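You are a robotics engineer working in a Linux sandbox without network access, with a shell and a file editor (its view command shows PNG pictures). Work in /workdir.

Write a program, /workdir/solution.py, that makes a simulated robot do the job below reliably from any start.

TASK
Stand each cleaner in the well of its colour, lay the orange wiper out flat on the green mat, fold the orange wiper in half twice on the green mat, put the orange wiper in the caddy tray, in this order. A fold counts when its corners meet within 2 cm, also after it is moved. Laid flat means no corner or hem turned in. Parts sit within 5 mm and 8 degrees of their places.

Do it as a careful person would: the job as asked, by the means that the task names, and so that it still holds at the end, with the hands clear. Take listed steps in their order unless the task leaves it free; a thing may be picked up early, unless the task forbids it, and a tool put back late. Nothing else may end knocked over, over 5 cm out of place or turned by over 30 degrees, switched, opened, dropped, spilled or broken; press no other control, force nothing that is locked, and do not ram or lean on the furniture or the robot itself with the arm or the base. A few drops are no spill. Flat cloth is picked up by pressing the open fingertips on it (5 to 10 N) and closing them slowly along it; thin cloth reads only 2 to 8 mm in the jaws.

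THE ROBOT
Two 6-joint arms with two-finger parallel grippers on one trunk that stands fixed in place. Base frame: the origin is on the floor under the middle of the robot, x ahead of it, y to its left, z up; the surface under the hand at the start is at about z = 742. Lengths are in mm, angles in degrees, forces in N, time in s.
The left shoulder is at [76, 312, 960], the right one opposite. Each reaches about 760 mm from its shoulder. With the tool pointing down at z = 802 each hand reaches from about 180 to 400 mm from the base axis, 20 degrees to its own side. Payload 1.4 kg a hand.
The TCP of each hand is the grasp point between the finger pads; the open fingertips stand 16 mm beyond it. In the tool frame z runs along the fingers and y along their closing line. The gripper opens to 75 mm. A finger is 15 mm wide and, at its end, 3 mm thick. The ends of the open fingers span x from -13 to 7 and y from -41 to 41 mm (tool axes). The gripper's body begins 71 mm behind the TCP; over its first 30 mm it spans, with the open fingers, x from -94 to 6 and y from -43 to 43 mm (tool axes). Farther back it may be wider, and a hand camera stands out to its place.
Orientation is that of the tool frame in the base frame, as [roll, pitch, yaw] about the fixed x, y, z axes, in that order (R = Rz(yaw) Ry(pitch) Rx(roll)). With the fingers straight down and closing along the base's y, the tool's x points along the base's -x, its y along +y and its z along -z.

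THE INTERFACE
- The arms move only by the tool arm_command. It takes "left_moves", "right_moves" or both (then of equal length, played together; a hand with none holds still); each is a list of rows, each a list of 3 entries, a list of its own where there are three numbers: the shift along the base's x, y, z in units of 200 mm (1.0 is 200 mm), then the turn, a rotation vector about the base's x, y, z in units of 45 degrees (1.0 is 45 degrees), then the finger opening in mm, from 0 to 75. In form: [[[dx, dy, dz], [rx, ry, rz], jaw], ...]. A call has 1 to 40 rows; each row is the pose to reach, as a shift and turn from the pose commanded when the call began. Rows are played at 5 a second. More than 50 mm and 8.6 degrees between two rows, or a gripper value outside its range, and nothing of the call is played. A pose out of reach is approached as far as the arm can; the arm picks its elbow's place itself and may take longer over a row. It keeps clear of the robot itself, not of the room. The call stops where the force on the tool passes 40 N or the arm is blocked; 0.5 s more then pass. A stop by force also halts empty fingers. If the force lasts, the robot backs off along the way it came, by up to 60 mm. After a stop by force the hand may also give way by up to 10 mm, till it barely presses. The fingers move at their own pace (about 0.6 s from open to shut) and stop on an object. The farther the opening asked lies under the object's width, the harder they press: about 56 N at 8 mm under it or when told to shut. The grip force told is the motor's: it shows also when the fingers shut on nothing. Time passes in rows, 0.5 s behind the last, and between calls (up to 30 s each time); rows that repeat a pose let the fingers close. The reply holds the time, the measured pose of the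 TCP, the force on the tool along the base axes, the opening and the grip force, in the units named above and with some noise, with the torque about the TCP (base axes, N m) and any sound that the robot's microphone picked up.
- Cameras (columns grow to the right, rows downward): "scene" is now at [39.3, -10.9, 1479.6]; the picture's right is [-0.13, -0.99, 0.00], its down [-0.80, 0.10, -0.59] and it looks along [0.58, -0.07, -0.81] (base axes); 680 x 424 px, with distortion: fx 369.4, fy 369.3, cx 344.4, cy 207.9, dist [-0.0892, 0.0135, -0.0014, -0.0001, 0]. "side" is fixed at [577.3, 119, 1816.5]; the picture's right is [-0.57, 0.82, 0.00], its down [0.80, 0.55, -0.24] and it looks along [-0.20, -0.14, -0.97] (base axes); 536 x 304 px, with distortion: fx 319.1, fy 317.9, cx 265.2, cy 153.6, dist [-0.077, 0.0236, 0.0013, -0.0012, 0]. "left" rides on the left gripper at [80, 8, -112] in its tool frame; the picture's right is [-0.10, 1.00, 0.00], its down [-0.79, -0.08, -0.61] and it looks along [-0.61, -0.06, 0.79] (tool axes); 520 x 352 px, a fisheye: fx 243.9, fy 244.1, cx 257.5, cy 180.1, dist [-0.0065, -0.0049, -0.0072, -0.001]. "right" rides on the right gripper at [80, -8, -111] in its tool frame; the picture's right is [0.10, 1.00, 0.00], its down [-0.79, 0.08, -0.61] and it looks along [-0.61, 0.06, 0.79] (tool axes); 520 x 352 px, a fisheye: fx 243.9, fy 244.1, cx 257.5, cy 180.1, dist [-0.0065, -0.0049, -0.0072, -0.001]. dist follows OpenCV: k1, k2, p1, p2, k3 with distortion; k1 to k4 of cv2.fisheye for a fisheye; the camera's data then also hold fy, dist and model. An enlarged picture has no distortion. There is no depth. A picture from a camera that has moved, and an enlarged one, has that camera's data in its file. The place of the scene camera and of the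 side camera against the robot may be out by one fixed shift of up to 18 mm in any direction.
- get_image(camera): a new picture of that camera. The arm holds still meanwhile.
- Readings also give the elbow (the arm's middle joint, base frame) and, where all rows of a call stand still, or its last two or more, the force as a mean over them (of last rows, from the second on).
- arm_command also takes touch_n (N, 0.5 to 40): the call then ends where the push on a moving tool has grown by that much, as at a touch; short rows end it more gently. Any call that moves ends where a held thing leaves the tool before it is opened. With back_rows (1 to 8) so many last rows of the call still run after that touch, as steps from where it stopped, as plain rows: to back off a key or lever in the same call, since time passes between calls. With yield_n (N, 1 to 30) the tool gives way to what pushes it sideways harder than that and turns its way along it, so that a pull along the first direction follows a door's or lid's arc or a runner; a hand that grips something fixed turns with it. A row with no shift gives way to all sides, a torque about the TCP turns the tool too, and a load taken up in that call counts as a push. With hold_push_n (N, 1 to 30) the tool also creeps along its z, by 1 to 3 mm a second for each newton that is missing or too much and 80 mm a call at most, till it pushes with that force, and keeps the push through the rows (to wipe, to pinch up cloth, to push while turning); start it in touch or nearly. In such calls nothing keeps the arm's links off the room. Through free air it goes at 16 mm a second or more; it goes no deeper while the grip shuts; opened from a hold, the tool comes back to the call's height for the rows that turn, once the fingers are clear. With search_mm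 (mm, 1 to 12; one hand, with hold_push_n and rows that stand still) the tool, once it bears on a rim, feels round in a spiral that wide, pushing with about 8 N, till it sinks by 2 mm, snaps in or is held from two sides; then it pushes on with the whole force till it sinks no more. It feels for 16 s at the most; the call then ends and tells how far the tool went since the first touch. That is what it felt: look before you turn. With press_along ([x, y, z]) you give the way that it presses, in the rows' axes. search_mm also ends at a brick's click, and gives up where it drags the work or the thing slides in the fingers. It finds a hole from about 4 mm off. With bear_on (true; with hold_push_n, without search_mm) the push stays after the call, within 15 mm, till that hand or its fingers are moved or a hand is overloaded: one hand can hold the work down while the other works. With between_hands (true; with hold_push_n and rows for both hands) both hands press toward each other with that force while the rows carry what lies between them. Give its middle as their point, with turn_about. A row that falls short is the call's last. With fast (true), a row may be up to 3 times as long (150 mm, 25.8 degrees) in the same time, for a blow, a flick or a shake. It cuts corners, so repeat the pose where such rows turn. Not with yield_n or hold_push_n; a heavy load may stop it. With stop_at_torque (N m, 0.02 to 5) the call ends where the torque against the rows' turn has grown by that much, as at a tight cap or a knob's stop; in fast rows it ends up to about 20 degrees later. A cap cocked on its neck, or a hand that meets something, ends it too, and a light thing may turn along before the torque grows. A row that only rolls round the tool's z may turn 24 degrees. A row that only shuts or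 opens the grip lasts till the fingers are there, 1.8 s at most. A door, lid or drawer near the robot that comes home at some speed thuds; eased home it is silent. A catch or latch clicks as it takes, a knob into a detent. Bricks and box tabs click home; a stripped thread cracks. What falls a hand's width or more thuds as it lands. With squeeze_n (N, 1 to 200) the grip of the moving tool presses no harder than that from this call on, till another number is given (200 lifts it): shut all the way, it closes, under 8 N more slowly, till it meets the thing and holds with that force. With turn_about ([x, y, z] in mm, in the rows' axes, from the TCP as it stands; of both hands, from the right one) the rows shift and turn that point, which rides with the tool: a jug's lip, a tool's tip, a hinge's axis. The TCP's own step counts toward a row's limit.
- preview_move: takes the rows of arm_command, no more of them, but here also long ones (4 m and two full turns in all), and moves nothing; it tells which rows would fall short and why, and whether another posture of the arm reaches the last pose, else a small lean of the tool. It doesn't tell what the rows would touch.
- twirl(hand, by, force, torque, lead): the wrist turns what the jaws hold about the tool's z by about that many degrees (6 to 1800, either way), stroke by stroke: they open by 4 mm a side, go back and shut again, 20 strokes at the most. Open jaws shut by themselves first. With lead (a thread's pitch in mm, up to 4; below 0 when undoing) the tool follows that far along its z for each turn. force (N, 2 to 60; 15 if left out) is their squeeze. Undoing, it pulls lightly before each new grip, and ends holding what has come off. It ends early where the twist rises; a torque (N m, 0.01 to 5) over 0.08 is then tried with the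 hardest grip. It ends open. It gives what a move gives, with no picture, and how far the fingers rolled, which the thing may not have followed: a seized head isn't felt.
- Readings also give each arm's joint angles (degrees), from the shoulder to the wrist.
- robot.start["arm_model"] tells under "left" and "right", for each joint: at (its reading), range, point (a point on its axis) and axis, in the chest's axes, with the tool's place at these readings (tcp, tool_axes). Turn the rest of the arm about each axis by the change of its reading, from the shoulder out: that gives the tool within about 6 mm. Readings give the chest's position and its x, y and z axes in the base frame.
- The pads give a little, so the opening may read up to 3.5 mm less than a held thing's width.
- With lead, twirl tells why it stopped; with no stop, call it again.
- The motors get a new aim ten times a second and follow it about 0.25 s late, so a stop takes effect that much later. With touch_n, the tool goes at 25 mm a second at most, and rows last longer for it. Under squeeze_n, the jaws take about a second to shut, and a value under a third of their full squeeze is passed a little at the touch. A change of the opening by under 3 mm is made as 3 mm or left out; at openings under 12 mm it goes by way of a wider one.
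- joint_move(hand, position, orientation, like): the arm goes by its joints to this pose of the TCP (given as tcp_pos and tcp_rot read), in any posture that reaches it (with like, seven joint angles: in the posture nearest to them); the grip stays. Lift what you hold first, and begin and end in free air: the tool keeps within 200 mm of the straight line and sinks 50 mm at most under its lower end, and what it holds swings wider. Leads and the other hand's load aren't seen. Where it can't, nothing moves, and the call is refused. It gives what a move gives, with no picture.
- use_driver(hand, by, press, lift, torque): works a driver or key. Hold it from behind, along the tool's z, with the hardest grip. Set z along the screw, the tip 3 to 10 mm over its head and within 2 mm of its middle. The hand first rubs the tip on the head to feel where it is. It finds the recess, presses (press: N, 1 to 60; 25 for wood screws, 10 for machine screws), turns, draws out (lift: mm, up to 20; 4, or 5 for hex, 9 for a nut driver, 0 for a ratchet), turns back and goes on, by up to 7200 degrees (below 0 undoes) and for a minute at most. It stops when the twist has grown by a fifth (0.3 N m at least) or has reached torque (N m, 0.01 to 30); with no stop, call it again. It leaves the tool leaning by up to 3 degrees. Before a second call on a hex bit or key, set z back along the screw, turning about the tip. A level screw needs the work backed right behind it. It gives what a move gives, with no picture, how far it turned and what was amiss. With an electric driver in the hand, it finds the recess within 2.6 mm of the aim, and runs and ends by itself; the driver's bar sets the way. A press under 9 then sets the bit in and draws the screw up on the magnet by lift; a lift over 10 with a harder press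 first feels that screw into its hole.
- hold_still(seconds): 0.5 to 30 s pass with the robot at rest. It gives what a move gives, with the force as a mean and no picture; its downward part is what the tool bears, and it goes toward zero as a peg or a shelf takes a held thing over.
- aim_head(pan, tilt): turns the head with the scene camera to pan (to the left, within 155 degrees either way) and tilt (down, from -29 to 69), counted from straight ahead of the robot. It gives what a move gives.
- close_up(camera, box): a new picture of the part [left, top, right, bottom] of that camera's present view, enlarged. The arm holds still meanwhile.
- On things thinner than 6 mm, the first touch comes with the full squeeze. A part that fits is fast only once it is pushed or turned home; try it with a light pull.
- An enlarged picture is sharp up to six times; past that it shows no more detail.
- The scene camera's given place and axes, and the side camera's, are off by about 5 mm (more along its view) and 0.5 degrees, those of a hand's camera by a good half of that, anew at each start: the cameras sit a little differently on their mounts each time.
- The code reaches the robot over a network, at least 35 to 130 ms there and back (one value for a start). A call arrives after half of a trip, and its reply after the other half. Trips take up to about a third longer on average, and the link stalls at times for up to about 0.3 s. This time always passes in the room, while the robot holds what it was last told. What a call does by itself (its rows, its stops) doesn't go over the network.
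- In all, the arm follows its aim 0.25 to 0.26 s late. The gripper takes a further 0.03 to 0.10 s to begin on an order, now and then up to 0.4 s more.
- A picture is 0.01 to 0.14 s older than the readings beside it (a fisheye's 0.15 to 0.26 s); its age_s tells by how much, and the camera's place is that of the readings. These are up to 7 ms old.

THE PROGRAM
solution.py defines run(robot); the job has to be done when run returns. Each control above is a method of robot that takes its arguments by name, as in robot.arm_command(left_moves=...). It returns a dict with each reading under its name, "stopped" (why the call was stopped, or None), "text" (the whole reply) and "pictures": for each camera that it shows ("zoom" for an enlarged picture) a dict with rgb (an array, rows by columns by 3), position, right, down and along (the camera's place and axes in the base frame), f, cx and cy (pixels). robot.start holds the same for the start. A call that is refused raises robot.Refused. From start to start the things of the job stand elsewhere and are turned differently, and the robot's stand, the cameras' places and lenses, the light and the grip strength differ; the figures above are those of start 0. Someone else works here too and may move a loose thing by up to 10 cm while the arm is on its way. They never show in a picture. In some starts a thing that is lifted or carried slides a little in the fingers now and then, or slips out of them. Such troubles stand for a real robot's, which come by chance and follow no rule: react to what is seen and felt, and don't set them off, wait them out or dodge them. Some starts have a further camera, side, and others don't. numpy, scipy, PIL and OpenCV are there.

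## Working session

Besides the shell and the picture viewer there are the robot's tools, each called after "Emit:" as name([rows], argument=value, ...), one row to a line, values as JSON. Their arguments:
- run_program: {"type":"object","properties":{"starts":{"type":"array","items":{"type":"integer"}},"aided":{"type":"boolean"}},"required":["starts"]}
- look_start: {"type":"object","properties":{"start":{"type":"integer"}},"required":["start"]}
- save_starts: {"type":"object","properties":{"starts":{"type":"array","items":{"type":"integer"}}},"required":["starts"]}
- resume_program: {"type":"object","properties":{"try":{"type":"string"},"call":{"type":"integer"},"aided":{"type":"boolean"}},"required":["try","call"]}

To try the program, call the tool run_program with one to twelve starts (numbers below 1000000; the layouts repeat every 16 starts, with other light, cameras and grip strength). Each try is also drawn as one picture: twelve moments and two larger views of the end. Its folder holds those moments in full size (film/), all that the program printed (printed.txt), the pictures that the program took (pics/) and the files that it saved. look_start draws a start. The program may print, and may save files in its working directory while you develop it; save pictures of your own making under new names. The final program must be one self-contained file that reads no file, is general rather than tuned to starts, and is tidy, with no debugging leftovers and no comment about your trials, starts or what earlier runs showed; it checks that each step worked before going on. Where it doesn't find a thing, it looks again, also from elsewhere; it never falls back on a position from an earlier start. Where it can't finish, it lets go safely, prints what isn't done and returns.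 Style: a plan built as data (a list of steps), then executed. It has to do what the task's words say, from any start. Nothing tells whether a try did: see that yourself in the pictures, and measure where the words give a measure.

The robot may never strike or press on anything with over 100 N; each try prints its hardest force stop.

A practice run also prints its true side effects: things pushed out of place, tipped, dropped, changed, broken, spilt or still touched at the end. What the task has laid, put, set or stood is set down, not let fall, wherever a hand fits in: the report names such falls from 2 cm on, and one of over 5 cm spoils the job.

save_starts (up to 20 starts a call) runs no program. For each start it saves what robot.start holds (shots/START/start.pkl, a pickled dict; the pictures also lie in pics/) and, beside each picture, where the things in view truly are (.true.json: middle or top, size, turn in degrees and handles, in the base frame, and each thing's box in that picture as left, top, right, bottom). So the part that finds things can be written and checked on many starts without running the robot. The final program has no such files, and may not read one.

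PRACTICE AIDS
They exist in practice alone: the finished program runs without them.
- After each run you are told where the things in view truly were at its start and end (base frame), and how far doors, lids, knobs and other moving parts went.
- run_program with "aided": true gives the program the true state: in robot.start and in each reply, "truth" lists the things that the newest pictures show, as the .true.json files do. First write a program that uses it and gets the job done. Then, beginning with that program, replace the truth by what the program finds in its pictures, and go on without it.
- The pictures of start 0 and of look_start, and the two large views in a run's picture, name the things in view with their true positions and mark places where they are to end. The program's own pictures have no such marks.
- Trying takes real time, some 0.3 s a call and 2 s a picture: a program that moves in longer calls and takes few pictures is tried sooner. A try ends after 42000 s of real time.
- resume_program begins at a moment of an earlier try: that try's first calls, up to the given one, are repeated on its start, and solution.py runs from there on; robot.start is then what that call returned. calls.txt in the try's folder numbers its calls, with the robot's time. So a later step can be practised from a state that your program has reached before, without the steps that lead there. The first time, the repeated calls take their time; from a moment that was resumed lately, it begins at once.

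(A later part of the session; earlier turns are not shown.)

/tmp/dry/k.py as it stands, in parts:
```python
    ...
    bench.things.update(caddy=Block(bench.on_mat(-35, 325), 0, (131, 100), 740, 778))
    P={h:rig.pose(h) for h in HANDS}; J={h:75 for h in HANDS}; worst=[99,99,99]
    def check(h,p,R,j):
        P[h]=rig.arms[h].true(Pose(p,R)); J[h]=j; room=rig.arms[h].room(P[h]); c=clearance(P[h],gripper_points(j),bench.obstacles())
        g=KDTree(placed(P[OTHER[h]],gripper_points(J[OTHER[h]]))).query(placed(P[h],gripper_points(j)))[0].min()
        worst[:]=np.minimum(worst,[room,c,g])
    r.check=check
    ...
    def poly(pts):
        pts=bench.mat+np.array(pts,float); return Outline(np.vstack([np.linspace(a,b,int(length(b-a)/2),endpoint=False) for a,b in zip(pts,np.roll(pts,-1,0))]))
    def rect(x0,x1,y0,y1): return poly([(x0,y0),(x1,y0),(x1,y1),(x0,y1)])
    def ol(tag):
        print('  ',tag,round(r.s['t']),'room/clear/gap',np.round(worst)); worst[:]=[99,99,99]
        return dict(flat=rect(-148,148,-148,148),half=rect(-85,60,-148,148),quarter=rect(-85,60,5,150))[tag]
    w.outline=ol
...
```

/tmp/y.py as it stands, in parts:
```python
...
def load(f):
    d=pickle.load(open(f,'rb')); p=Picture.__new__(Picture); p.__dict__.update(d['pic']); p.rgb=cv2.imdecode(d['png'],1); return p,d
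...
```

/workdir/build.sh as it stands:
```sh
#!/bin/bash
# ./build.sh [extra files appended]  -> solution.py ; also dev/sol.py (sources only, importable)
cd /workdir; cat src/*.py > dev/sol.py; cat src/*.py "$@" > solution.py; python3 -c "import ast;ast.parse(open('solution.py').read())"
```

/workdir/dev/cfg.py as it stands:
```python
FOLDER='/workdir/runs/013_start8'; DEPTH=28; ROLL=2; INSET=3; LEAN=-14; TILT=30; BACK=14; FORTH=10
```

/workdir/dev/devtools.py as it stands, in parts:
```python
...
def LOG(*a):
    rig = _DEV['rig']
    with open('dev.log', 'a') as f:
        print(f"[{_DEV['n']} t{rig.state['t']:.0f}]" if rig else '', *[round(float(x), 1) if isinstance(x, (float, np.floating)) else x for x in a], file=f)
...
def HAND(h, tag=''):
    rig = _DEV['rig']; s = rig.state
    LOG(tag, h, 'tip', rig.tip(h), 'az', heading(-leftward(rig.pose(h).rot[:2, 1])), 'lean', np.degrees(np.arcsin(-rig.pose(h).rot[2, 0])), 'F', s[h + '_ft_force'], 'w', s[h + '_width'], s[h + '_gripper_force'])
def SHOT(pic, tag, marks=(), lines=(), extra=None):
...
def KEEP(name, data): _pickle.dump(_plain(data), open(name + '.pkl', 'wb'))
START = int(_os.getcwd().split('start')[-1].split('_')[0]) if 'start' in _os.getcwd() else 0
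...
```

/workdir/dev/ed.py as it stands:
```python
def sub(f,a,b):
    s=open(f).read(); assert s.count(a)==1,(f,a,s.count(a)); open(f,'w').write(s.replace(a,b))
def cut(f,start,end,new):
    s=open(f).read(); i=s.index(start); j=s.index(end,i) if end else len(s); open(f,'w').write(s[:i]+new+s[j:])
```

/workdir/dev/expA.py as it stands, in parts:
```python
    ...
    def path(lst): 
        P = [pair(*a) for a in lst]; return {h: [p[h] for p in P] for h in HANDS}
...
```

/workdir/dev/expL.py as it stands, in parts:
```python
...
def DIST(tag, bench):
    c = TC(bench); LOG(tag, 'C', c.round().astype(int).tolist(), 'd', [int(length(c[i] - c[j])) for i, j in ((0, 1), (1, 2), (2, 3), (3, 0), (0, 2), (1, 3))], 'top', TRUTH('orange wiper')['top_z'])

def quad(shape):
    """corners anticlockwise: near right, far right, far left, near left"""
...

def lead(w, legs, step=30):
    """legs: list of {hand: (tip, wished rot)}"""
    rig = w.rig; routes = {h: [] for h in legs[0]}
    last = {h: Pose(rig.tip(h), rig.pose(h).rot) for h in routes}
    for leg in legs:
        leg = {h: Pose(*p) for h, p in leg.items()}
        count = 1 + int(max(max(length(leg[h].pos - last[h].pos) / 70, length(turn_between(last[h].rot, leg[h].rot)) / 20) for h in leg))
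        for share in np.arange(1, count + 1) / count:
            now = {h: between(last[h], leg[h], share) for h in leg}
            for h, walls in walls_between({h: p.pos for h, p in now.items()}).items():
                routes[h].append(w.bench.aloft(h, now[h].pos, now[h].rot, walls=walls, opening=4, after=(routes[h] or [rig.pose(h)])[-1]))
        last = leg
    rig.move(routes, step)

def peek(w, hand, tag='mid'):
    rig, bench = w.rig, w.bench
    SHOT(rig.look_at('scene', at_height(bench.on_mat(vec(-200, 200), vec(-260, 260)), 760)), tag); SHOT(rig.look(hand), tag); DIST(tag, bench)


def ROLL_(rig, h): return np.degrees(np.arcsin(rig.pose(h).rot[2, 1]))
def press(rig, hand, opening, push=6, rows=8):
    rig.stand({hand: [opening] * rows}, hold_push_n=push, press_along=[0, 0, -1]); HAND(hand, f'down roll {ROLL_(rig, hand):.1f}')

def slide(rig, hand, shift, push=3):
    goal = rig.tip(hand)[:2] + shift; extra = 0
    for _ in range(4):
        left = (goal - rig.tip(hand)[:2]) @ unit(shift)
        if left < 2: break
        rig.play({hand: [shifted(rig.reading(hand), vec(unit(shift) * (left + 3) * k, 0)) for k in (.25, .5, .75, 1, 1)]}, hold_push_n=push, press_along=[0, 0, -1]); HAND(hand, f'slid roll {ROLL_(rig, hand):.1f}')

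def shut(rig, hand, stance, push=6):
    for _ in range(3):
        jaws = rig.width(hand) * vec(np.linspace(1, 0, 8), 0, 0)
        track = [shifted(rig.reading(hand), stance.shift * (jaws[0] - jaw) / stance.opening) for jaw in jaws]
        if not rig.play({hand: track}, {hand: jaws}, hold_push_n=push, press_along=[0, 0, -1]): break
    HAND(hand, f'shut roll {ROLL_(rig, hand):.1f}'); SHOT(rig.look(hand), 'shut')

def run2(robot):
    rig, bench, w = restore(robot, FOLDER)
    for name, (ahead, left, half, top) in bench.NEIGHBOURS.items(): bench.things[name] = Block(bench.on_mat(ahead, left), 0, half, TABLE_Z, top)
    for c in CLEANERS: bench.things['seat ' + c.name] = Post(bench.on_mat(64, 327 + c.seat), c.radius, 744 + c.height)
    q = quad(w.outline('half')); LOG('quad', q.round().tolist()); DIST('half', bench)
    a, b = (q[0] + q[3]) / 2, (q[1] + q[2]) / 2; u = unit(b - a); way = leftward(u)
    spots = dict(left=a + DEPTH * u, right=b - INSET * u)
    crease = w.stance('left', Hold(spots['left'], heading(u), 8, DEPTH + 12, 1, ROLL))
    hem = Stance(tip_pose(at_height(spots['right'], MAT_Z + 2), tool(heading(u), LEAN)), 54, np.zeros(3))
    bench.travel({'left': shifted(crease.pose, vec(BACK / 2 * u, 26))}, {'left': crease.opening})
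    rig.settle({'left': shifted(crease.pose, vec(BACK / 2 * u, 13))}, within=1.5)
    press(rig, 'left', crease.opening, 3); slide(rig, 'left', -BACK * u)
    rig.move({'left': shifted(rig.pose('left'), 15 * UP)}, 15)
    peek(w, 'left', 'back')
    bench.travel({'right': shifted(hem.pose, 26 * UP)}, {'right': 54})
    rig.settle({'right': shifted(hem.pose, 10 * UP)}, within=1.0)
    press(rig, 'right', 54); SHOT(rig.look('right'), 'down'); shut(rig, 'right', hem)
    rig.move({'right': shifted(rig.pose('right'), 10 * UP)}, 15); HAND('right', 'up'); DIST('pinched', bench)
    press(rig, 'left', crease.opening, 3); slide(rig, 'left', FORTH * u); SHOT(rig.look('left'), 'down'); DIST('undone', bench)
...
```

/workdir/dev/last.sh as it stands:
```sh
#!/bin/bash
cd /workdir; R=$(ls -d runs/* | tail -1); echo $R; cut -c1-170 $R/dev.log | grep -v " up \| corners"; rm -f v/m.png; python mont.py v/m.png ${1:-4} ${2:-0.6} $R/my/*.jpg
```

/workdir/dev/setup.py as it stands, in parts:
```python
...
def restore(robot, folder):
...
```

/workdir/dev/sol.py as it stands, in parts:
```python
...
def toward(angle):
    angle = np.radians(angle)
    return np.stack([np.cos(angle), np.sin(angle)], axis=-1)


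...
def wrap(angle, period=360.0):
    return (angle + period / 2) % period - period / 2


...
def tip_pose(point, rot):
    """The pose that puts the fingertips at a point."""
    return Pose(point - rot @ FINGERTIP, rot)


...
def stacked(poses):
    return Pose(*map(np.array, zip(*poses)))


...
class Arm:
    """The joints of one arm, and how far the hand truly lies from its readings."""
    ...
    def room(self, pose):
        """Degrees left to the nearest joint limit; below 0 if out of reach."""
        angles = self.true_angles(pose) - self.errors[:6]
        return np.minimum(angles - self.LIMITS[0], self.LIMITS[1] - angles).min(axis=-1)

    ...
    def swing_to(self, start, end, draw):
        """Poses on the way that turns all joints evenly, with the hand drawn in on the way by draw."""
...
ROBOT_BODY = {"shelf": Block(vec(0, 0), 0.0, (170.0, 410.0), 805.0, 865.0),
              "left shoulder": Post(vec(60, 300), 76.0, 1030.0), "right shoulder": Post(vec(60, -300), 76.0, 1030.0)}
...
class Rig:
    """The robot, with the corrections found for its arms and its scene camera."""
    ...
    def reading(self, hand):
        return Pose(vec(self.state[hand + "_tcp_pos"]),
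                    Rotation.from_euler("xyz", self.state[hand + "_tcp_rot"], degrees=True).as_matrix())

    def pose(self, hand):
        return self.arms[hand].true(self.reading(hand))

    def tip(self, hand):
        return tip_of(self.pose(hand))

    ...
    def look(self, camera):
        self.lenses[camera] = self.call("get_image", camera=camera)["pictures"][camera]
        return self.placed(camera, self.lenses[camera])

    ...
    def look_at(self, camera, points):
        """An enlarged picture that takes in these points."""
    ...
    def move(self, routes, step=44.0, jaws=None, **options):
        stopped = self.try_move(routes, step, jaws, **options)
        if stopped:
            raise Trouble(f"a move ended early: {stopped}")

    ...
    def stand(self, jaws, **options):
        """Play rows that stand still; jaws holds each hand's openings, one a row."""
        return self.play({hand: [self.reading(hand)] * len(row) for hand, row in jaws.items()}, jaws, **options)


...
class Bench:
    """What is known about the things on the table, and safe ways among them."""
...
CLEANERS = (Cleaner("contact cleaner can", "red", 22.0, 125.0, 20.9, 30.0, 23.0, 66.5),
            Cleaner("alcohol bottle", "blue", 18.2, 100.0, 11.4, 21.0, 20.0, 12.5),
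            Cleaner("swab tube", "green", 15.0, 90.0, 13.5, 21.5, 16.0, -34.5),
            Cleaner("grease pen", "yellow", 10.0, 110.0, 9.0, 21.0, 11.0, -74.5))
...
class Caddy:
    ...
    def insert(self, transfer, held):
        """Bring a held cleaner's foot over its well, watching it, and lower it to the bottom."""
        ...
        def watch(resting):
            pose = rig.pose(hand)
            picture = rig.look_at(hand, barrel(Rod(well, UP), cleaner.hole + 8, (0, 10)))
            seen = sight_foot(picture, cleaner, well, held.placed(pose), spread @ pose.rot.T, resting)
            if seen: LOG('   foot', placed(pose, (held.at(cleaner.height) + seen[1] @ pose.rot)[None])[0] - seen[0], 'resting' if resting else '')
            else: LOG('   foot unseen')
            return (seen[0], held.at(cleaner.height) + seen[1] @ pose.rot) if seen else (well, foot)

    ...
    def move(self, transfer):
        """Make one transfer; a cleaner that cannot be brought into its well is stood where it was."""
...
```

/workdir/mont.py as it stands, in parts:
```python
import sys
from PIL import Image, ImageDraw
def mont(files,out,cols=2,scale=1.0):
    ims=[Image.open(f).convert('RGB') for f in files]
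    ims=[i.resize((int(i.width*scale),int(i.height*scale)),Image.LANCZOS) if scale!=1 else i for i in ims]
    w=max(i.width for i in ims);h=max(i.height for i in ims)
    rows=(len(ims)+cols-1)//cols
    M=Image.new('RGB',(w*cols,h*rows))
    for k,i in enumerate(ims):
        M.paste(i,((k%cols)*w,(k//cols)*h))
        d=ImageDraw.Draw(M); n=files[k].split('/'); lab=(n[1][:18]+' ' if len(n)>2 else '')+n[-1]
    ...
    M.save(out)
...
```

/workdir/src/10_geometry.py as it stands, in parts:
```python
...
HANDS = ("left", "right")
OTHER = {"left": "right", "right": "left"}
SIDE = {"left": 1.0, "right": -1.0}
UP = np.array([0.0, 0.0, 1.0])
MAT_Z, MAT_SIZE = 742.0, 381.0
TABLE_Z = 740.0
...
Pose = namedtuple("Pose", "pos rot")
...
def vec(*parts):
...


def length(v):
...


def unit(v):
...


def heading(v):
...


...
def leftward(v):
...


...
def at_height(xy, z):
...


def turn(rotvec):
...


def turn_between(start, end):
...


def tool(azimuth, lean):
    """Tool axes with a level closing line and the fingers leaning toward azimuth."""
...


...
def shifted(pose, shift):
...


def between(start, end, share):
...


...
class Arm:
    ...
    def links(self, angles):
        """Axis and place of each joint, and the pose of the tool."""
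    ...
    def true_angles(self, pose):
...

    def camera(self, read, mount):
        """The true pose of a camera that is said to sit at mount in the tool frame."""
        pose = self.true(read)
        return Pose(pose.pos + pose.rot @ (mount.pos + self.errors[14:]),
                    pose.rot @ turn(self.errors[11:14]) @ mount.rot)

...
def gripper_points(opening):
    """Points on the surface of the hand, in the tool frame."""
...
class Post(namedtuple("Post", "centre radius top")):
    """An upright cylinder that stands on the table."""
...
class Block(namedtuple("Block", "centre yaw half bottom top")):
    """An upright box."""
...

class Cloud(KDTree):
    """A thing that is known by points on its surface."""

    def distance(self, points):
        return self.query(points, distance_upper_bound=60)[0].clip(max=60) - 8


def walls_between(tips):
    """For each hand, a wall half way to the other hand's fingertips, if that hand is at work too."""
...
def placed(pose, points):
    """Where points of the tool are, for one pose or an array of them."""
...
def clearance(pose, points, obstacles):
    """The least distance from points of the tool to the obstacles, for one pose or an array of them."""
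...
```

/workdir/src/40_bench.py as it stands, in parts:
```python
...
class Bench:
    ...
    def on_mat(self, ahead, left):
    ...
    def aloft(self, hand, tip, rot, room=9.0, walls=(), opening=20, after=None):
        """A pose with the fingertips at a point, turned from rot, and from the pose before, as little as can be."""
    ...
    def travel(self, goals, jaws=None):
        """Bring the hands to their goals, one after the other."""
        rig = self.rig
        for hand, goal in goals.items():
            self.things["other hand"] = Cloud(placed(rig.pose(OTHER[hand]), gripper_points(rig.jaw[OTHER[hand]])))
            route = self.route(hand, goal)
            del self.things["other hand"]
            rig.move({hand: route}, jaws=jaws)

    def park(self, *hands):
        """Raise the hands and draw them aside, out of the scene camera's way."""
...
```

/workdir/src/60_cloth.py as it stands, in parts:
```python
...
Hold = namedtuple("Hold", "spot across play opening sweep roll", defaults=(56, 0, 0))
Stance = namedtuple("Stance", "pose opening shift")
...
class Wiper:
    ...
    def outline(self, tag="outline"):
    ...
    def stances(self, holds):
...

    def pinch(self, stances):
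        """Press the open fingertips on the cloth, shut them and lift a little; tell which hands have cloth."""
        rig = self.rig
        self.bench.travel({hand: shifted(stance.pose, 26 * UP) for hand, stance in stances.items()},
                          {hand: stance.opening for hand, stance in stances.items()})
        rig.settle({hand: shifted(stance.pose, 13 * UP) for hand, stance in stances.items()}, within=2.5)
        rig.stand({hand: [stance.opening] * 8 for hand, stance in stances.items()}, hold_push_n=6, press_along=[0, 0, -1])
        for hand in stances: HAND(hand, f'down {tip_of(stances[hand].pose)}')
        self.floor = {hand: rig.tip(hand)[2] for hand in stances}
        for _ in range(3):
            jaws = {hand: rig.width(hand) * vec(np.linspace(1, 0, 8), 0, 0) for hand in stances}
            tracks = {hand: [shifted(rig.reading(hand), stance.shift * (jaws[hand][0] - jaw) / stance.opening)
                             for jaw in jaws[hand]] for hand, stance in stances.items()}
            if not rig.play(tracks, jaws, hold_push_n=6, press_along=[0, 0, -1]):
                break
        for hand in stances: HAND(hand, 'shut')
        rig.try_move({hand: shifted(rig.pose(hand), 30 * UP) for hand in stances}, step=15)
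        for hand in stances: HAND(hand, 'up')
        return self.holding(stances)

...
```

```bash
cd /workdir && python - <<'E'
import sys; sys.path.insert(0,'dev')
from ed import *
f='src/10_geometry.py'
sub(f,'''class Cloud(KDTree):''','''class Link(namedtuple("Link", "start end radius")):
    """A rod with round ends."""

    def distance(self, points):
        along = self.end - self.start
        share = np.clip((points - self.start) @ along / (along @ along), 0, 1)
        return length(points - self.start - share[..., None] * along) - self.radius


class Cloud(KDTree):''')
sub(f,'''    def camera(self, read, mount):''','''    def limbs(self, pose):
        """The upper arm and the forearm, as obstacles to the other hand."""
        joints = self.links(self.true_angles(pose))[1]
        return [Link(joints[1], joints[2], 55.0), Link(joints[2], joints[3], 55.0)]

    def camera(self, read, mount):''')
f='src/40_bench.py'
sub(f,'''            self.things["other hand"] = Cloud(placed(rig.pose(OTHER[hand]), gripper_points(rig.jaw[OTHER[hand]])))
            route = self.route(hand, goal)
            del self.things["other hand"]
''','''            other, things = rig.pose(OTHER[hand]), self.things
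            self.things = {**things, **dict(enumerate(rig.arms[OTHER[hand]].limbs(other))),
                           "other hand": Cloud(placed(other, gripper_points(rig.jaw[OTHER[hand]])))}
            route, self.things = self.route(hand, goal), things
''')
s=open('dev/expK.py').read()
head=s[:s.index('def lead(')]
body='''
def lead(w, legs, step=30):
    """legs: list of {hand: (tip, wished rot)}"""
    rig = w.rig; routes = {h: [] for h in legs[0]}
    last = {h: Pose(rig.tip(h), rig.pose(h).rot) for h in routes}
    for leg in legs:
        leg = {h: Pose(*p) for h, p in leg.items()}
        count = 1 + int(max(max(length(leg[h].pos - last[h].pos) / 70, length(turn_between(last[h].rot, leg[h].rot)) / 20) for h in leg))
        for share in np.arange(1, count + 1) / count:
            now = {h: between(last[h], leg[h], share) for h in leg}; limbs = []
            walls = walls_between({h: p.pos for h, p in now.items()})
            for h in sorted(now, key=lambda h: -now[h].pos[0]):
                routes[h].append(w.bench.aloft(h, now[h].pos, now[h].rot, walls=walls[h] + limbs, opening=4, after=(routes[h] or [rig.pose(h)])[-1]))
                limbs = rig.arms[h].limbs(routes[h][-1])
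        last = leg
    rig.move(routes, step)

def peek(w, hand, tag='mid'):
    rig, bench = w.rig, w.bench
    SHOT(rig.look(hand), tag); DIST(tag, bench)

def hang_and_lay(w, ends, way, tilt=35, low=14, early=0):
    rig, bench = w.rig, w.bench; rots = {h: rig.pose(h).rot for h in ends}
    def rot(h, t): return turn(vec(t * leftward(way), 0)) @ rots[h]
    def leg(back, z, t): return {h: (at_height(ends[h] - back * way, MAT_Z + z), rot(h, t)) for h in ends}
    lead(w, [{h: (at_height(rig.tip(h), MAT_Z + 165), rot(h, early)) for h in ends}], 22)
    for h in ends: HAND(h, 'lifted')
    lead(w, [leg(205, 152, early)]); peek(w, list(ends)[-1], 'hang')
    lead(w, [leg(150, 108, max(early, 0.2 * tilt)), leg(100, 66, max(early, .6 * tilt)), leg(40, low + 8, tilt), leg(0, low, tilt)], 22); peek(w, list(ends)[-1], 'end')
    for h in ends: HAND(h, 'end')
    rig.stand(dict.fromkeys(ends, [15, 30]))
    lead(w, [{h: (at_height(ends[h] + 25 * way, MAT_Z + 60), rig.pose(h).rot) for h in ends}], 25)
    bench.park(*ends)

def on_corner(spot, azimuth, lean, opening):
    rot = tool(azimuth, lean)
    return Stance(Pose(at_height(spot, MAT_Z + 2) - rot @ vec(6, 0, 16), rot), opening, np.zeros(3))

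def run2(robot):
    rig, bench, w = restore(robot, FOLDER)
    for name, (ahead, left, half, top) in bench.NEIGHBOURS.items(): bench.things[name] = Block(bench.on_mat(ahead, left), 0, half, TABLE_Z, top)
    for c in CLEANERS: bench.things['seat ' + c.name] = Post(bench.on_mat(64, 327 + c.seat), c.radius, 744 + c.height)
    if STAGE <= 1:
        q = quad(w.outline('flat')); LOG('quad', q.round(1).tolist()); DIST('flat', bench)
        a, b = (q[0] + q[3]) / 2, (q[1] + q[2]) / 2; u = unit(b - a); v = leftward(u); half = length(b - a) / 2 - 10
        holds = {'right': Hold(b - 10 * u - OFF * v, heading(v), 10, 52), 'left': Hold(a + 10 * u - OFF * v, heading(v), 10, 52)}
        st = w.stances(holds); LOG('held', w.pinch(st))
        hang_and_lay(w, {h: vec(393 - SIDE[h] * half, -70) for h in HANDS}, vec(0, 1), early=20)
    if STAGE <= 2:
        q = quad(w.outline('half')); LOG('quad', q.round(1).tolist()); DIST('half', bench)
        a, b = (q[0] + q[1]) / 2, (q[2] + q[3]) / 2; u = unit(b - a); LOG('width', length(b - a))
        spots = dict(left=b - 9 * u, right=a + INSET * u)
        st = {h: on_corner(spots[h], heading(u) + (180 if h == 'left' else 0), LEAN, 54) for h in HANDS}
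        bench.travel({'right': shifted(st['right'].pose, 26 * UP)}, {'right': 54}); SHOT(rig.look_at('right', at_height(a + vec(-50, 0, 50)[:, None] * leftward(u) + vec(-20, 30, 0)[:, None] * u, MAT_Z)), 'hem')
        w.pinch(st, watch=lambda: SHOT(rig.look_at('right', at_height(a + vec(-50, 0, 50)[:, None] * leftward(u) + vec(-20, 30, 0)[:, None] * u, MAT_Z)), 'hem'))
        half = length(spots['left'] - spots['right']) / 2
        hang_and_lay(w, {h: vec(275, -120 + SIDE[h] * half) for h in HANDS}, vec(-1, 0), tilt=25)
    q = quad(w.outline('quarter')); LOG('quad', q.round().tolist()); DIST('quarter', bench)
'''
open('dev/expL.py','w').write(head+body)
f='src/60_cloth.py'
sub(f,"def pinch(self, stances):","def pinch(self, stances, watch=lambda: 0):")
sub(f,"        self.floor = {hand: rig.tip(hand)[2] for hand in stances}\n","        watch()\n")
sub(f,"        for hand in stances: HAND(hand, 'shut')\n","        for hand in stances: HAND(hand, 'shut')\n        watch()\n")
sub(f,"within=2.5)","within=1.5)")
E
echo "FOLDER='/workdir/runs/013_start8'; STAGE=1; OFF=6; INSET=2; LEAN=34" > dev/cfg.py; ./build.sh dev/devtools.py dev/setup.py dev/expL.py dev/cfg.py
cd /tmp/dry && python - <<'E'
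s=open('k.py').read()
s=s.replace("return dict(flat=rect(-148,148,-148,148),half=rect(-85,60,-148,148),quarter=rect(-85,60,5,150))[tag]","y=np.clip(-130,mat[1]-42,mat[1]+42); x0=190 if st==8 else 245\n        return dict(flat=rect(x0,x0+296,y-148,y+148),half=rect(245,541,-222,-70),quarter=rect(275,420,-195,-45))[tag]")
s=s.replace("pts=bench.mat+np.array(pts,float)","pts=np.array(pts,float)")
s=s.replace("worst[:]=np.minimum(worst,[room,c,g])","l=clearance(P[h],gripper_points(j),rig.arms[OTHER[h]].limbs(P[OTHER[h]])); worst[:]=np.minimum(worst,[room,c,g,l])").replace("[99,99,99]","[99,99,99,99]")
open('k.py','w').write(s)
E
python k.py
```

```text
(360, -95)
   flat 5 room/clear/gap [ 7. 99. 99. 99.]Traceback (most recent call last):
  File "/tmp/dry/k.py", line 35, in <module>
    try: run2(r)
         ~~~~^^^
  File "/workdir/solution.py", line 1444, in run2
    st = w.stances(holds); LOG('held', w.pinch(st))
                                       ~~~~~~~^^^^
  File "/workdir/solution.py", line 1230, in pinch
    self.bench.travel({hand: shifted(stance.pose, 26 * UP) for hand, stance in stances.items()},
                                                                               ^^^^^^^^^^^^^
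AttributeError: 'NoneType' object has no attribute 'items'
```

```bash
cd /workdir && python - <<'E'
import sys; sys.path.insert(0,'dev')
from sol import *
arm=Arm('left')
for x in (200,215,230,250):
  for y in (-78,-136,-209):
    out=[]
    for az in (0,-15,-30,-45,-60,-75,-90):
        best=None
        for lean in (0,-5,5,-10,10,-15,15,-20,20,25,-25):
            p=tip_pose(vec(x,y,744),tool(az,lean)); r=arm.room(p); c=clearance(p,gripper_points(52),ROBOT_BODY.values())
            if r>6 and c>10: best=lean;break
        out.append(best)
    print(x,y,out)
E
```

```text
200 -78 [-20, -20, -20, None, None, None, None]
200 -136 [-20, None, None, None, None, None, None]
200 -209 [None, None, None, None, None, None, None]
215 -78 [-15, -15, -20, None, None, None, None]
215 -136 [-15, None, None, None, None, None, None]
215 -209 [None, None, None, None, None, None, None]
230 -78 [-15, -15, -15, -15, -10, None, None]
230 -136 [-15, None, None, None, None, None, None]
230 -209 [None, None, None, None, None, None, None]
250 -78 [-10, -10, -10, -10, -5, 0, 0]
250 -136 [-10, None, None, None, None, 0, 0]
250 -209 [None, None, None, None, None, 15, 15]
```

```bash
cd /workdir && python - <<'E'
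import sys; sys.path.insert(0,'dev')
from ed import *
f='dev/expL.py'
sub(f,"def hang_and_lay(w, ends, way, tilt=35, low=14, early=0):\n    rig, bench = w.rig, w.bench; rots = {h: rig.pose(h).rot for h in ends}","""def hang_and_lay(w, middle, way, tilt=35, low=14, early=0):
    rig, bench = w.rig, w.bench; tips = {h: rig.tip(h)[:2] for h in HANDS}; mid = (tips['left'] + tips['right']) / 2
    swivel = wrap(heading(way) + 90 - heading(tips['left'] - tips['right']) - 30, 180) + 30; LOG('swivel', swivel)
    def spun(share): return {h: (turn(share * swivel * UP) @ vec(tips[h] - mid, 0))[:2] for h in tips}
    ends = {h: middle + p for h, p in spun(1).items()}; first = {h: rig.pose(h).rot for h in ends}; rots = {h: turn(swivel * UP) @ first[h] for h in ends}""")
sub(f,"""    lead(w, [{h: (at_height(rig.tip(h), MAT_Z + 165), rot(h, early)) for h in ends}], 22)
""","""    lead(w, [{h: (at_height(tips[h], MAT_Z + 165), first[h]) for h in ends}], 22)
""")
sub(f,"lead(w, [leg(205, 152, early)]); peek","lead(w, [{h: (at_height(mid + k * (middle - 205 * way - mid) + spun(k)[h], MAT_Z + 165), turn(vec(k * early * leftward(way), 0)) @ turn(k * swivel * UP) @ first[h]) for h in ends} for k in (.25, .5, .75, 1)] + [leg(205, 152, early)], 24); peek")
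cut(f,"        a, b = (q[0] + q[3]) / 2, (q[1] + q[2]) / 2; u = unit(b - a); v","    if STAGE <= 2:","""        a, b = (q[0] + q[1]) / 2, (q[2] + q[3]) / 2; u = unit(b - a); v = leftward(u)
        st = {h: Stance(tip_pose(at_height(p + OFF * v, MAT_Z + 2), tool(heading(-u), l)), 52, np.zeros(3)) for h, p, l in (('right', a + 10 * u, 0), ('left', b - 10 * u, 5))}
        LOG('held', w.pinch(st))
        hang_and_lay(w, vec(384, min(-140, bench.mat[1] + 70)) + 73 * toward(72), toward(72), early=20)
""")
sub(f,"hang_and_lay(w, {h: vec(275, -120 + SIDE[h] * half) for h in HANDS}, vec(-1, 0), tilt=25)","hang_and_lay(w, vec(285, min(-100, bench.mat[1] + 110)), toward(162), tilt=25)")
E
./build.sh dev/devtools.py dev/setup.py dev/expL.py dev/cfg.py; cd /tmp/dry; python - <<'E'
s=open('k.py').read()
s=s.replace("half=rect(245,541,-222,-70)","half=poly([vec(384,min(-140,mat[1]+70))+a*146*toward(-18)+b*75*toward(72) for a,b in ((-1,-1),(1,-1),(1,1),(-1,1))])")
open('k.py','w').write(s)
E
python k.py; grep swivel dev.log | head -2
```

```text
(360, -95)
   flat 5 room/clear/gap [ 7. 99. 99. 99.]
   half 36 room/clear/gap [ 9. 10. 41. 28.]
   quarter 70 room/clear/gap [ 9. 14. 44. 99.]
cpu 4.819430351257324
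(410, -245)
   flat 3 room/clear/gap [12. 94. 99. 99.]
   half 35 room/clear/gap [ 9.  3. 47. 12.]
   quarter 70 room/clear/gap [ 4. -3. 44. 96.]
cpu 5.388007164001465
(360, -245)
   flat 3 room/clear/gap [15. 99. 99. 99.]
   half 35 room/clear/gap [ 9.  3. 47. 12.]
   quarter 70 room/clear/gap [ 4. -6. 45. 99.]
cpu 5.381377696990967
(360, -45)
   flat 4 room/clear/gap [13. 99. 99. 99.]
   half 36 room/clear/gap [ 9. 10. 41. 29.]
   quarter 70 room/clear/gap [ 9. 14. 44. 99.]
cpu 4.633849859237671
(410, -95)
   flat 5 room/clear/gap [14. 99. 99. 99.]
   half 36 room/clear/gap [ 9. 10. 41. 28.]
   quarter 70 room/clear/gap [ 9. 14. 44. 99.]
cpu 4.472101926803589
[8 t19] swivel 72.0
[28 t51] swivel -0.0
```

Emit:
resume_program(try="013_start8", call=137, aided=true)

```text
start 8: the program ran to its end; ended at 309 s after 13 calls; force stops 0; side effects: wiper is still touched; picture: runs/026_start8/film.png
truly, at the start (base frame, mm): contact cleaner can middle [688.0, 130.0, 802.0], turned 134.0 degrees; alcohol bottle middle [607.0, 212.0, 790.0], turned -26.0 degrees; swab tube middle [502.0, 162.0, 785.0], turned -116.0 degrees; grease pen middle [617.0, 310.0, 795.0], turned -88.0 degrees; orange wiper middle [334.0, -63.0, 764.0], its own corners [[382.0, 26.0, 750.0], [389.0, -71.0, 743.0], [308.0, -124.0, 743.0], [319.0, 15.0, 789.0]], 21% lying open; green mat top [360.0, -95.0, 742.0], turned 90.0 degrees; caddy tray top [294.0, 230.0, 744.0], turned 90.0 degrees; cleaning caddy middle [325.0, 230.0, 759.0], turned -90.0 degrees; black plug middle [422.0, 407.0, 746.0], turned -90.0 degrees; black lead middle [294.0, 431.0, 743.0]; black plug middle [422.0, 455.0, 746.0], turned -90.0 degrees; blue plug middle [422.0, 509.0, 746.0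], turned -90.0 degrees; blue lead middle [294.0, 533.0, 743.0]; blue plug middle [422.0, 557.0, 746.0], turned -90.0 degrees; brown plug middle [422.0, 611.0, 746.0], turned -90.0 degrees; brown lead middle [294.0, 635.0, 743.0]
truly, at the end (base frame, mm): contact cleaner can middle [688.0, 130.0, 802.0], turned 134.0 degrees; alcohol bottle middle [607.0, 212.0, 790.0], turned -26.0 degrees; swab tube middle [502.0, 162.0, 785.0], turned -116.0 degrees; grease pen middle [617.0, 310.0, 795.0], turned -88.0 degrees; orange wiper middle [346.0, -256.0, 838.0], its own corners [[478.0, -319.0, 755.0], [220.0, -185.0, 764.0], [209.0, -210.0, 793.0], [467.0, -337.0, 793.0]], 13% lying open; green mat top [360.0, -95.0, 742.0], turned 90.0 degrees; caddy tray top [294.0, 230.0, 744.0], turned 90.0 degrees; blue work t-shirt middle [374.0, -616.0, 786.0], its own corners (two of the hem, then the upper outer ends) [[472.0, -659.0, 742.0], [440.0, -640.0, 741.0], [471.0, -576.0, 770.0], [470.0, -590.0, 744.0]], the middle of its top edge [315.0, -595.0, 819.0], 12% lying open
```

```bash
cd /workdir && dev/last.sh 4 0.7
```

```text
runs/026_start8
[1 t285] quad [[188.2, -218.3], [475.8, -223.0], [482.3, 64.1], [189.7, 73.8]]
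[1 t285] flat C [[478, -224, 752], [485, 67, 743], [196, 77, 746], [190, -219, 756]] d [291, 289, 296, 288, 412, 411] top 756.0
[5 t296] down [ 326.1 -210.6  744. ] right tip [ 325.9 -210.7  745.9] az -90.8 lean -0.3 F [-1.5, -1.0, 12.6] w 52.1 0.0
[5 t296] down [329.9  59.  744. ] left tip [329.8  58.6 743.9] az -90.9 lean 4.8 F [-2.0, 0.3, 8.2] w 51.7 0.1
[6 t297]   stop: stopped in row 3 (left hand): the held thing left the tool; the commanded pose is now the measured one
[7 t302] shut right tip [ 326.  -208.2  746.1] az -91.0 lean -1.1 F [0.5, -1.7, 9.3] w 2.3 56.0
[7 t302] shut left tip [324.4  60.8 744.3] az -90.6 lean 4.3 F [0.6, -2.1, 7.5] w 2.3 56.8
[8 t303] held ['right', 'left']
[8 t303] swivel 71.9
[9 t306] lifted left tip [327.1  59.1 906.2] az -91.1 lean 4.8 F [-1.6, 1.4, -1.5] w 2.3 56.0
[9 t306] lifted right tip [ 326.6 -208.4  905.8] az -90.8 lean -0.8 F [0.6, -0.5, -1.9] w 2.3 56.0
[10 t309]   stop: stopped in row 15 (left hand): the arm was blocked (arm near the other arm); the commanded pose is now the measured one
[10 t309]   text: stops so far: 1
[10 t309] TROUBLE a move ended early: stopped in row 15 (left hand): the arm was blocked (arm near the other arm); the commanded pose is now the measured one
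[10 t309] end left tip [ 221.4 -193.6  909.6] az -26.5 lean 8.2 F [2.5, -5.7, 0.4] w 2.3 56.1
[10 t309] end right tip [ 463.8 -304.5  907.9] az -27.4 lean 5.5 F [4.5, -0.7, 0.0] w 2.3 56.3
```

View /workdir/v/m.png

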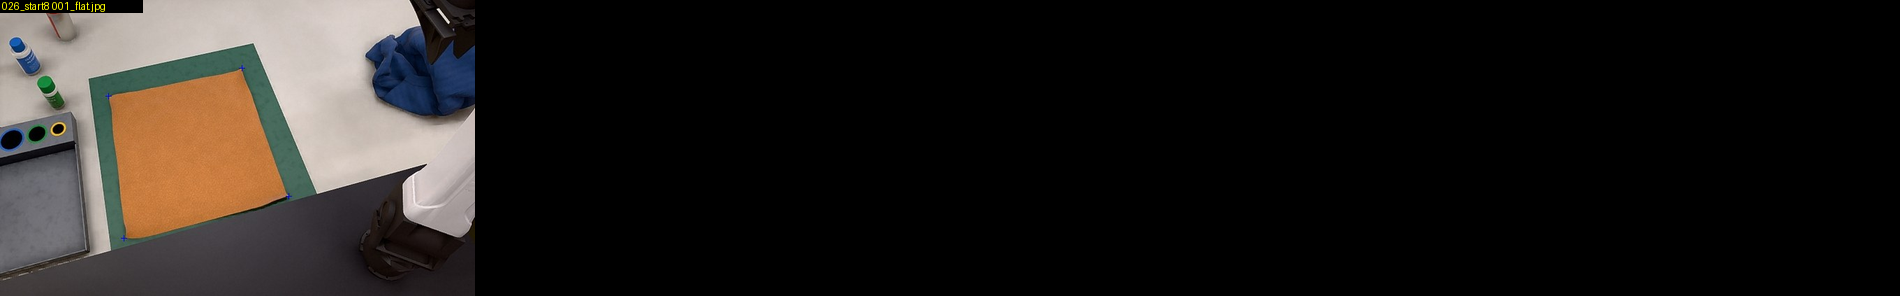

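```bash
cd /workdir; cat dev/expE.py; python - <<'E'
import pickle,glob
for f in glob.glob('runs/011_*/previews.pkl'):
    d=pickle.load(open(f,'rb')); print(len(d))
    n=0
    for x in d:
        t=[v for v in (x.values() if isinstance(x,dict) else x) if isinstance(v,str) and len(v)>20]
        if t and 'other' in t[0] and n<2: print(t[0][:900]); n+=1
E
```

```text
def run2(robot):
    rig = Rig(robot); bench = Bench(rig); rng = np.random.default_rng(START); out = []
    bench.park(*HANDS)
    def rows(h, poses):
        o = rig.reading(h)
        return [[((p.pos - o.pos) / 200).tolist(), (turn_between(o.rot, p.rot) / 45).tolist(), 30.0] for p in poses]
    for h in HANDS: rig.arms[h].errors = np.zeros(17)
    n = 0
    while n < 130:
        z = rng.choice([750, 800, 900, 1050]); mid = vec(rng.uniform(280, 480), rng.uniform(-200, 50)); way = toward(90 + rng.uniform(-60, 60))
        gaps = np.linspace(380, 80, 31); tr = {}
        for h in HANDS:
            rot = tool(rng.uniform(-140, 140), rng.uniform(-20, 45))
            tr[h] = [tip_pose(at_height(mid + way * SIDE[h] * g / 2, z), rot) for g in gaps]
        if min(rig.arms[h].room(stacked(tr[h])).min() for h in HANDS) < 3: continue
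        if min(clearance(stacked(tr[h]), gripper_points(30), [ROBOT_SHELF]).min() for h in HANDS) < 45: continue
        pre = {h: rig.arms[h].swing_to(rig.reading(h), Pose(vec(tr[h][0].pos[:2], max(z, 950)), tr[h][0].rot), 5) for h in HANDS}
        try: r = robot.preview_move(**{h + '_moves': rows(h, pre[h] + tr[h]) for h in HANDS}); t = r['text']
        except robot.Refused as e: t = 'REFUSED ' + str(e)
        out.append(dict(kind='pair', tr={h: pre[h] + tr[h] for h in HANDS}, text=t)); n += 1
    n = 0
    while n < 130:
        h = HANDS[n % 2]; z = rng.choice([750, 750, 800, 850, 900, 950, 1050]); y = rng.uniform(-420, 120) * (1 if h == 'right' else -1)
        rot = tool(rng.uniform(-140, 140), rng.uniform(-35, 45)); tr = [tip_pose(vec(x, y, z), rot) for x in np.linspace(400, 160, 31)]
        if rig.arms[h].room(stacked(tr[:20])).min() < 3: continue
        pre = rig.arms[h].swing_to(rig.reading(h), Pose(vec(tr[0].pos[:2], max(z, 950)), rot), 5)
        try: r = robot.preview_move(**{h + '_moves': rows(h, pre + tr)}); t = r['text']
        except robot.Refused as e: t = 'REFUSED ' + str(e)
        out.append(dict(kind='body', tr={h: pre + tr}, text=t)); n += 1
    KEEP('previews', out); LOG(list(r.keys()))
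260
left hand would fall short: row 3, 4, 5, 6 (row 3: joint 4 at its end (1 is at the shoulder); short by 68.0 mm and 20.0 degrees; another posture of the arm reaches the last pose)
right hand would fall short: row 3, 4, 5, 6 (row 3: joint 4 at its end (1 is at the shoulder); short by 56.0 mm and 17.0 degrees; another posture of the arm reaches the last pose)
260
left hand would fall short: row 29 (row 29: the arm would meet the other arm; short by 5.0 mm and 0.0 degrees; another posture of the arm reaches the last pose)
left hand would fall short: row 33 (row 33: the arm would meet the other arm; short by 5.0 mm and 0.0 degrees; another posture of the arm reaches the last pose)
```

```bash
cd /workdir && cat > dev/expM.py <<'E'

def run2(robot):
    rig = Rig(robot); bench = Bench(rig); rng = np.random.default_rng(START); out = []
    bench.park(*HANDS)
    def rows(h, poses):
        o = rig.reading(h)
        return [[((p.pos - o.pos) / 200).tolist(), (turn_between(o.rot, p.rot) / 45).tolist(), 6.0] for p in poses]
    for h in HANDS: rig.arms[h].errors = np.zeros(17)
    n = 0
    while n < 450:
        z = rng.choice([750, 750, 800, 900, 900, 1030]); mid = vec(rng.uniform(300, 440), rng.uniform(-260, 20)); angle = rng.choice([rng.uniform(30, 130), rng.uniform(120, 190)]); way = toward(angle)
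        tr = {}; slide = angle > 135 and rng.random() < .6; gap = rng.uniform(230, 290)
        for h in HANDS:
            rot = turn(vec(rng.normal(0, 1, 2) * rng.choice([0, 18]), 0)) @ tool(rng.uniform(-140, 140), rng.uniform(-15, 42))
            if slide: tr[h] = [tip_pose(at_height(vec(mid[0], y) + way * SIDE[h] * gap / 2, z), rot) for y in np.linspace(-60, -320, 27)]
            else: tr[h] = [tip_pose(at_height(mid + way * SIDE[h] * g / 2, z), rot) for g in np.linspace(330, 70, 27)]
        ok = np.min([rig.arms[h].room(stacked(tr[h])) for h in HANDS], axis=0) > 3
        ok &= np.min([clearance(stacked(tr[h]), gripper_points(6), ROBOT_BODY.values()) for h in HANDS], axis=0) > 15
        if ok.sum() < 14: continue
        a = np.argmax(ok); b = a + np.argmax(np.append(~ok[a:], True))
        if b - a < 14: continue
        tr = {h: tr[h][a:b] for h in HANDS}
        pre = {h: rig.arms[h].swing_to(rig.reading(h), shifted(tr[h][0], vec(0, 60 * SIDE[h], 30)), 25)[3::4] for h in HANDS}
        try: r = robot.preview_move(**{h + '_moves': rows(h, pre[h] + tr[h]) for h in HANDS}); t = r['text']
        except robot.Refused as e: t = 'REFUSED ' + str(e)
        out.append(dict(kind='pair', tr={h: pre[h] + tr[h] for h in HANDS}, text=t)); n += 1
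    KEEP('previews', out)
E
./build.sh dev/devtools.py dev/setup.py dev/expM.py
```

```text
(no output)
```

Emit:
run_program(starts=[0,8], aided=true)

```text
start 0: the program ran to its end; ended at 63 s after 452 calls; force stops 0; side effects: none; picture: runs/027_start0/film.png
truly, at the start (base frame, mm): contact cleaner can middle [615.0, 213.0, 802.0], turned 18.0 degrees; alcohol bottle middle [652.0, 84.0, 790.0], turned 108.0 degrees; swab tube middle [548.0, 140.0, 785.0], turned -62.0 degrees; grease pen middle [538.0, 192.0, 795.0], turned -80.0 degrees; orange wiper middle [439.0, -210.0, 762.0], its own corners [[526.0, -153.0, 743.0], [497.0, -240.0, 743.0], [386.0, -220.0, 743.0], [422.0, -128.0, 752.0]], 26% lying open; green mat top [410.0, -145.0, 742.0], turned 90.0 degrees; caddy tray top [344.0, 180.0, 744.0], turned 90.0 degrees; blue lead middle [344.0, 483.0, 743.0]; black lead middle [344.0, 381.0, 743.0]; brown lead middle [344.0, 585.0, 743.0]; blue plug middle [472.0, 459.0, 746.0], turned -90.0 degrees; blue plug middle [472.0, 507.0, 746.0], turned -90.0 degrees; black plug middle [472.0, 405.0, 746.0], turned -90.0 degrees; brown plug middle [472.0, 561.0, 746.0], turned -90.0 degrees; black plug middle [472.0, 357.0, 746.0], turned -90.0 degrees; brown plug middle [472.0, 609.0, 746.0], turned -90.0 degrees
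truly, at the end (base frame, mm): contact cleaner can middle [615.0, 213.0, 802.0], turned 18.0 degrees; alcohol bottle middle [652.0, 84.0, 790.0], turned 108.0 degrees; swab tube middle [548.0, 140.0, 785.0], turned -62.0 degrees; grease pen middle [538.0, 192.0, 795.0], turned -80.0 degrees; orange wiper middle [439.0, -210.0, 762.0], its own corners [[526.0, -153.0, 743.0], [497.0, -240.0, 743.0], [386.0, -220.0, 743.0], [422.0, -128.0, 752.0]], 26% lying open; green mat top [410.0, -145.0, 742.0], turned 90.0 degrees; caddy tray top [344.0, 180.0, 744.0], turned 90.0 degrees; blue lead middle [344.0, 483.0, 743.0]; brown lead middle [344.0, 585.0, 743.0]; black lead middle [344.0, 381.0, 743.0]; blue plug middle [472.0, 507.0, 746.0], turned -90.0 degrees; blue plug middle [472.0, 459.0, 746.0], turned -90.0 degrees; blue work t-shirt middle [424.0, -666.0, 786.0], its own corners (two of the hem, then the upper outer ends) [[523.0, -709.0, 742.0], [490.0, -690.0, 741.0], [521.0, -626.0, 770.0], [520.0, -640.0, 744.0]], the middle of its top edge [365.0, -645.0, 819.0], 12% lying open; brown plug middle [472.0, 561.0, 746.0], turned -90.0 degrees; black plug middle [472.0, 405.0, 746.0], turned -90.0 degrees; brown plug middle [472.0, 609.0, 746.0], turned -90.0 degrees

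start 8: the program ran to its end; ended at 62 s after 452 calls; force stops 0; side effects: none; picture: runs/027_start8/film.png
truly, at the start (base frame, mm): contact cleaner can middle [688.0, 130.0, 802.0], turned 134.0 degrees; alcohol bottle middle [607.0, 212.0, 790.0], turned -26.0 degrees; swab tube middle [502.0, 162.0, 785.0], turned -116.0 degrees; grease pen middle [617.0, 310.0, 795.0], turned -88.0 degrees; orange wiper middle [334.0, -63.0, 764.0], its own corners [[382.0, 26.0, 750.0], [389.0, -71.0, 743.0], [308.0, -124.0, 743.0], [319.0, 15.0, 789.0]], 21% lying open; green mat top [360.0, -95.0, 742.0], turned 90.0 degrees; caddy tray top [294.0, 230.0, 744.0], turned 90.0 degrees; cleaning caddy middle [325.0, 230.0, 759.0], turned -90.0 degrees; black plug middle [422.0, 407.0, 746.0], turned -90.0 degrees; black lead middle [294.0, 431.0, 743.0]; black plug middle [422.0, 455.0, 746.0], turned -90.0 degrees; blue plug middle [422.0, 509.0, 746.0], turned -90.0 degrees; blue lead middle [294.0, 533.0, 743.0]; blue plug middle [422.0, 557.0, 746.0], turned -90.0 degrees; brown plug middle [422.0, 611.0, 746.0], turned -90.0 degrees; brown lead middle [294.0, 635.0, 743.0]
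truly, at the end (base frame, mm): contact cleaner can middle [688.0, 130.0, 802.0], turned 134.0 degrees; alcohol bottle middle [607.0, 212.0, 790.0], turned -26.0 degrees; swab tube middle [502.0, 162.0, 785.0], turned -116.0 degrees; grease pen middle [617.0, 310.0, 795.0], turned -88.0 degrees; orange wiper middle [334.0, -63.0, 764.0], its own corners [[382.0, 26.0, 750.0], [389.0, -71.0, 743.0], [308.0, -124.0, 743.0], [319.0, 15.0, 789.0]], 21% lying open; green mat top [360.0, -95.0, 742.0], turned 90.0 degrees; caddy tray top [294.0, 230.0, 744.0], turned 90.0 degrees; blue lead middle [294.0, 533.0, 743.0]; blue work t-shirt middle [374.0, -616.0, 786.0], its own corners (two of the hem, then the upper outer ends) [[472.0, -659.0, 742.0], [440.0, -640.0, 741.0], [471.0, -576.0, 770.0], [470.0, -591.0, 744.0]], the middle of its top edge [315.0, -595.0, 819.0], 12% lying open; black lead middle [294.0, 431.0, 743.0]; blue plug middle [422.0, 509.0, 746.0], turned -90.0 degrees; black plug middle [422.0, 455.0, 746.0], turned -90.0 degrees; blue plug middle [422.0, 557.0, 746.0], turned -90.0 degrees; brown lead middle [294.0, 635.0, 743.0]; black plug middle [422.0, 407.0, 746.0], turned -90.0 degrees; brown plug middle [422.0, 611.0, 746.0], turned -90.0 degrees
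```

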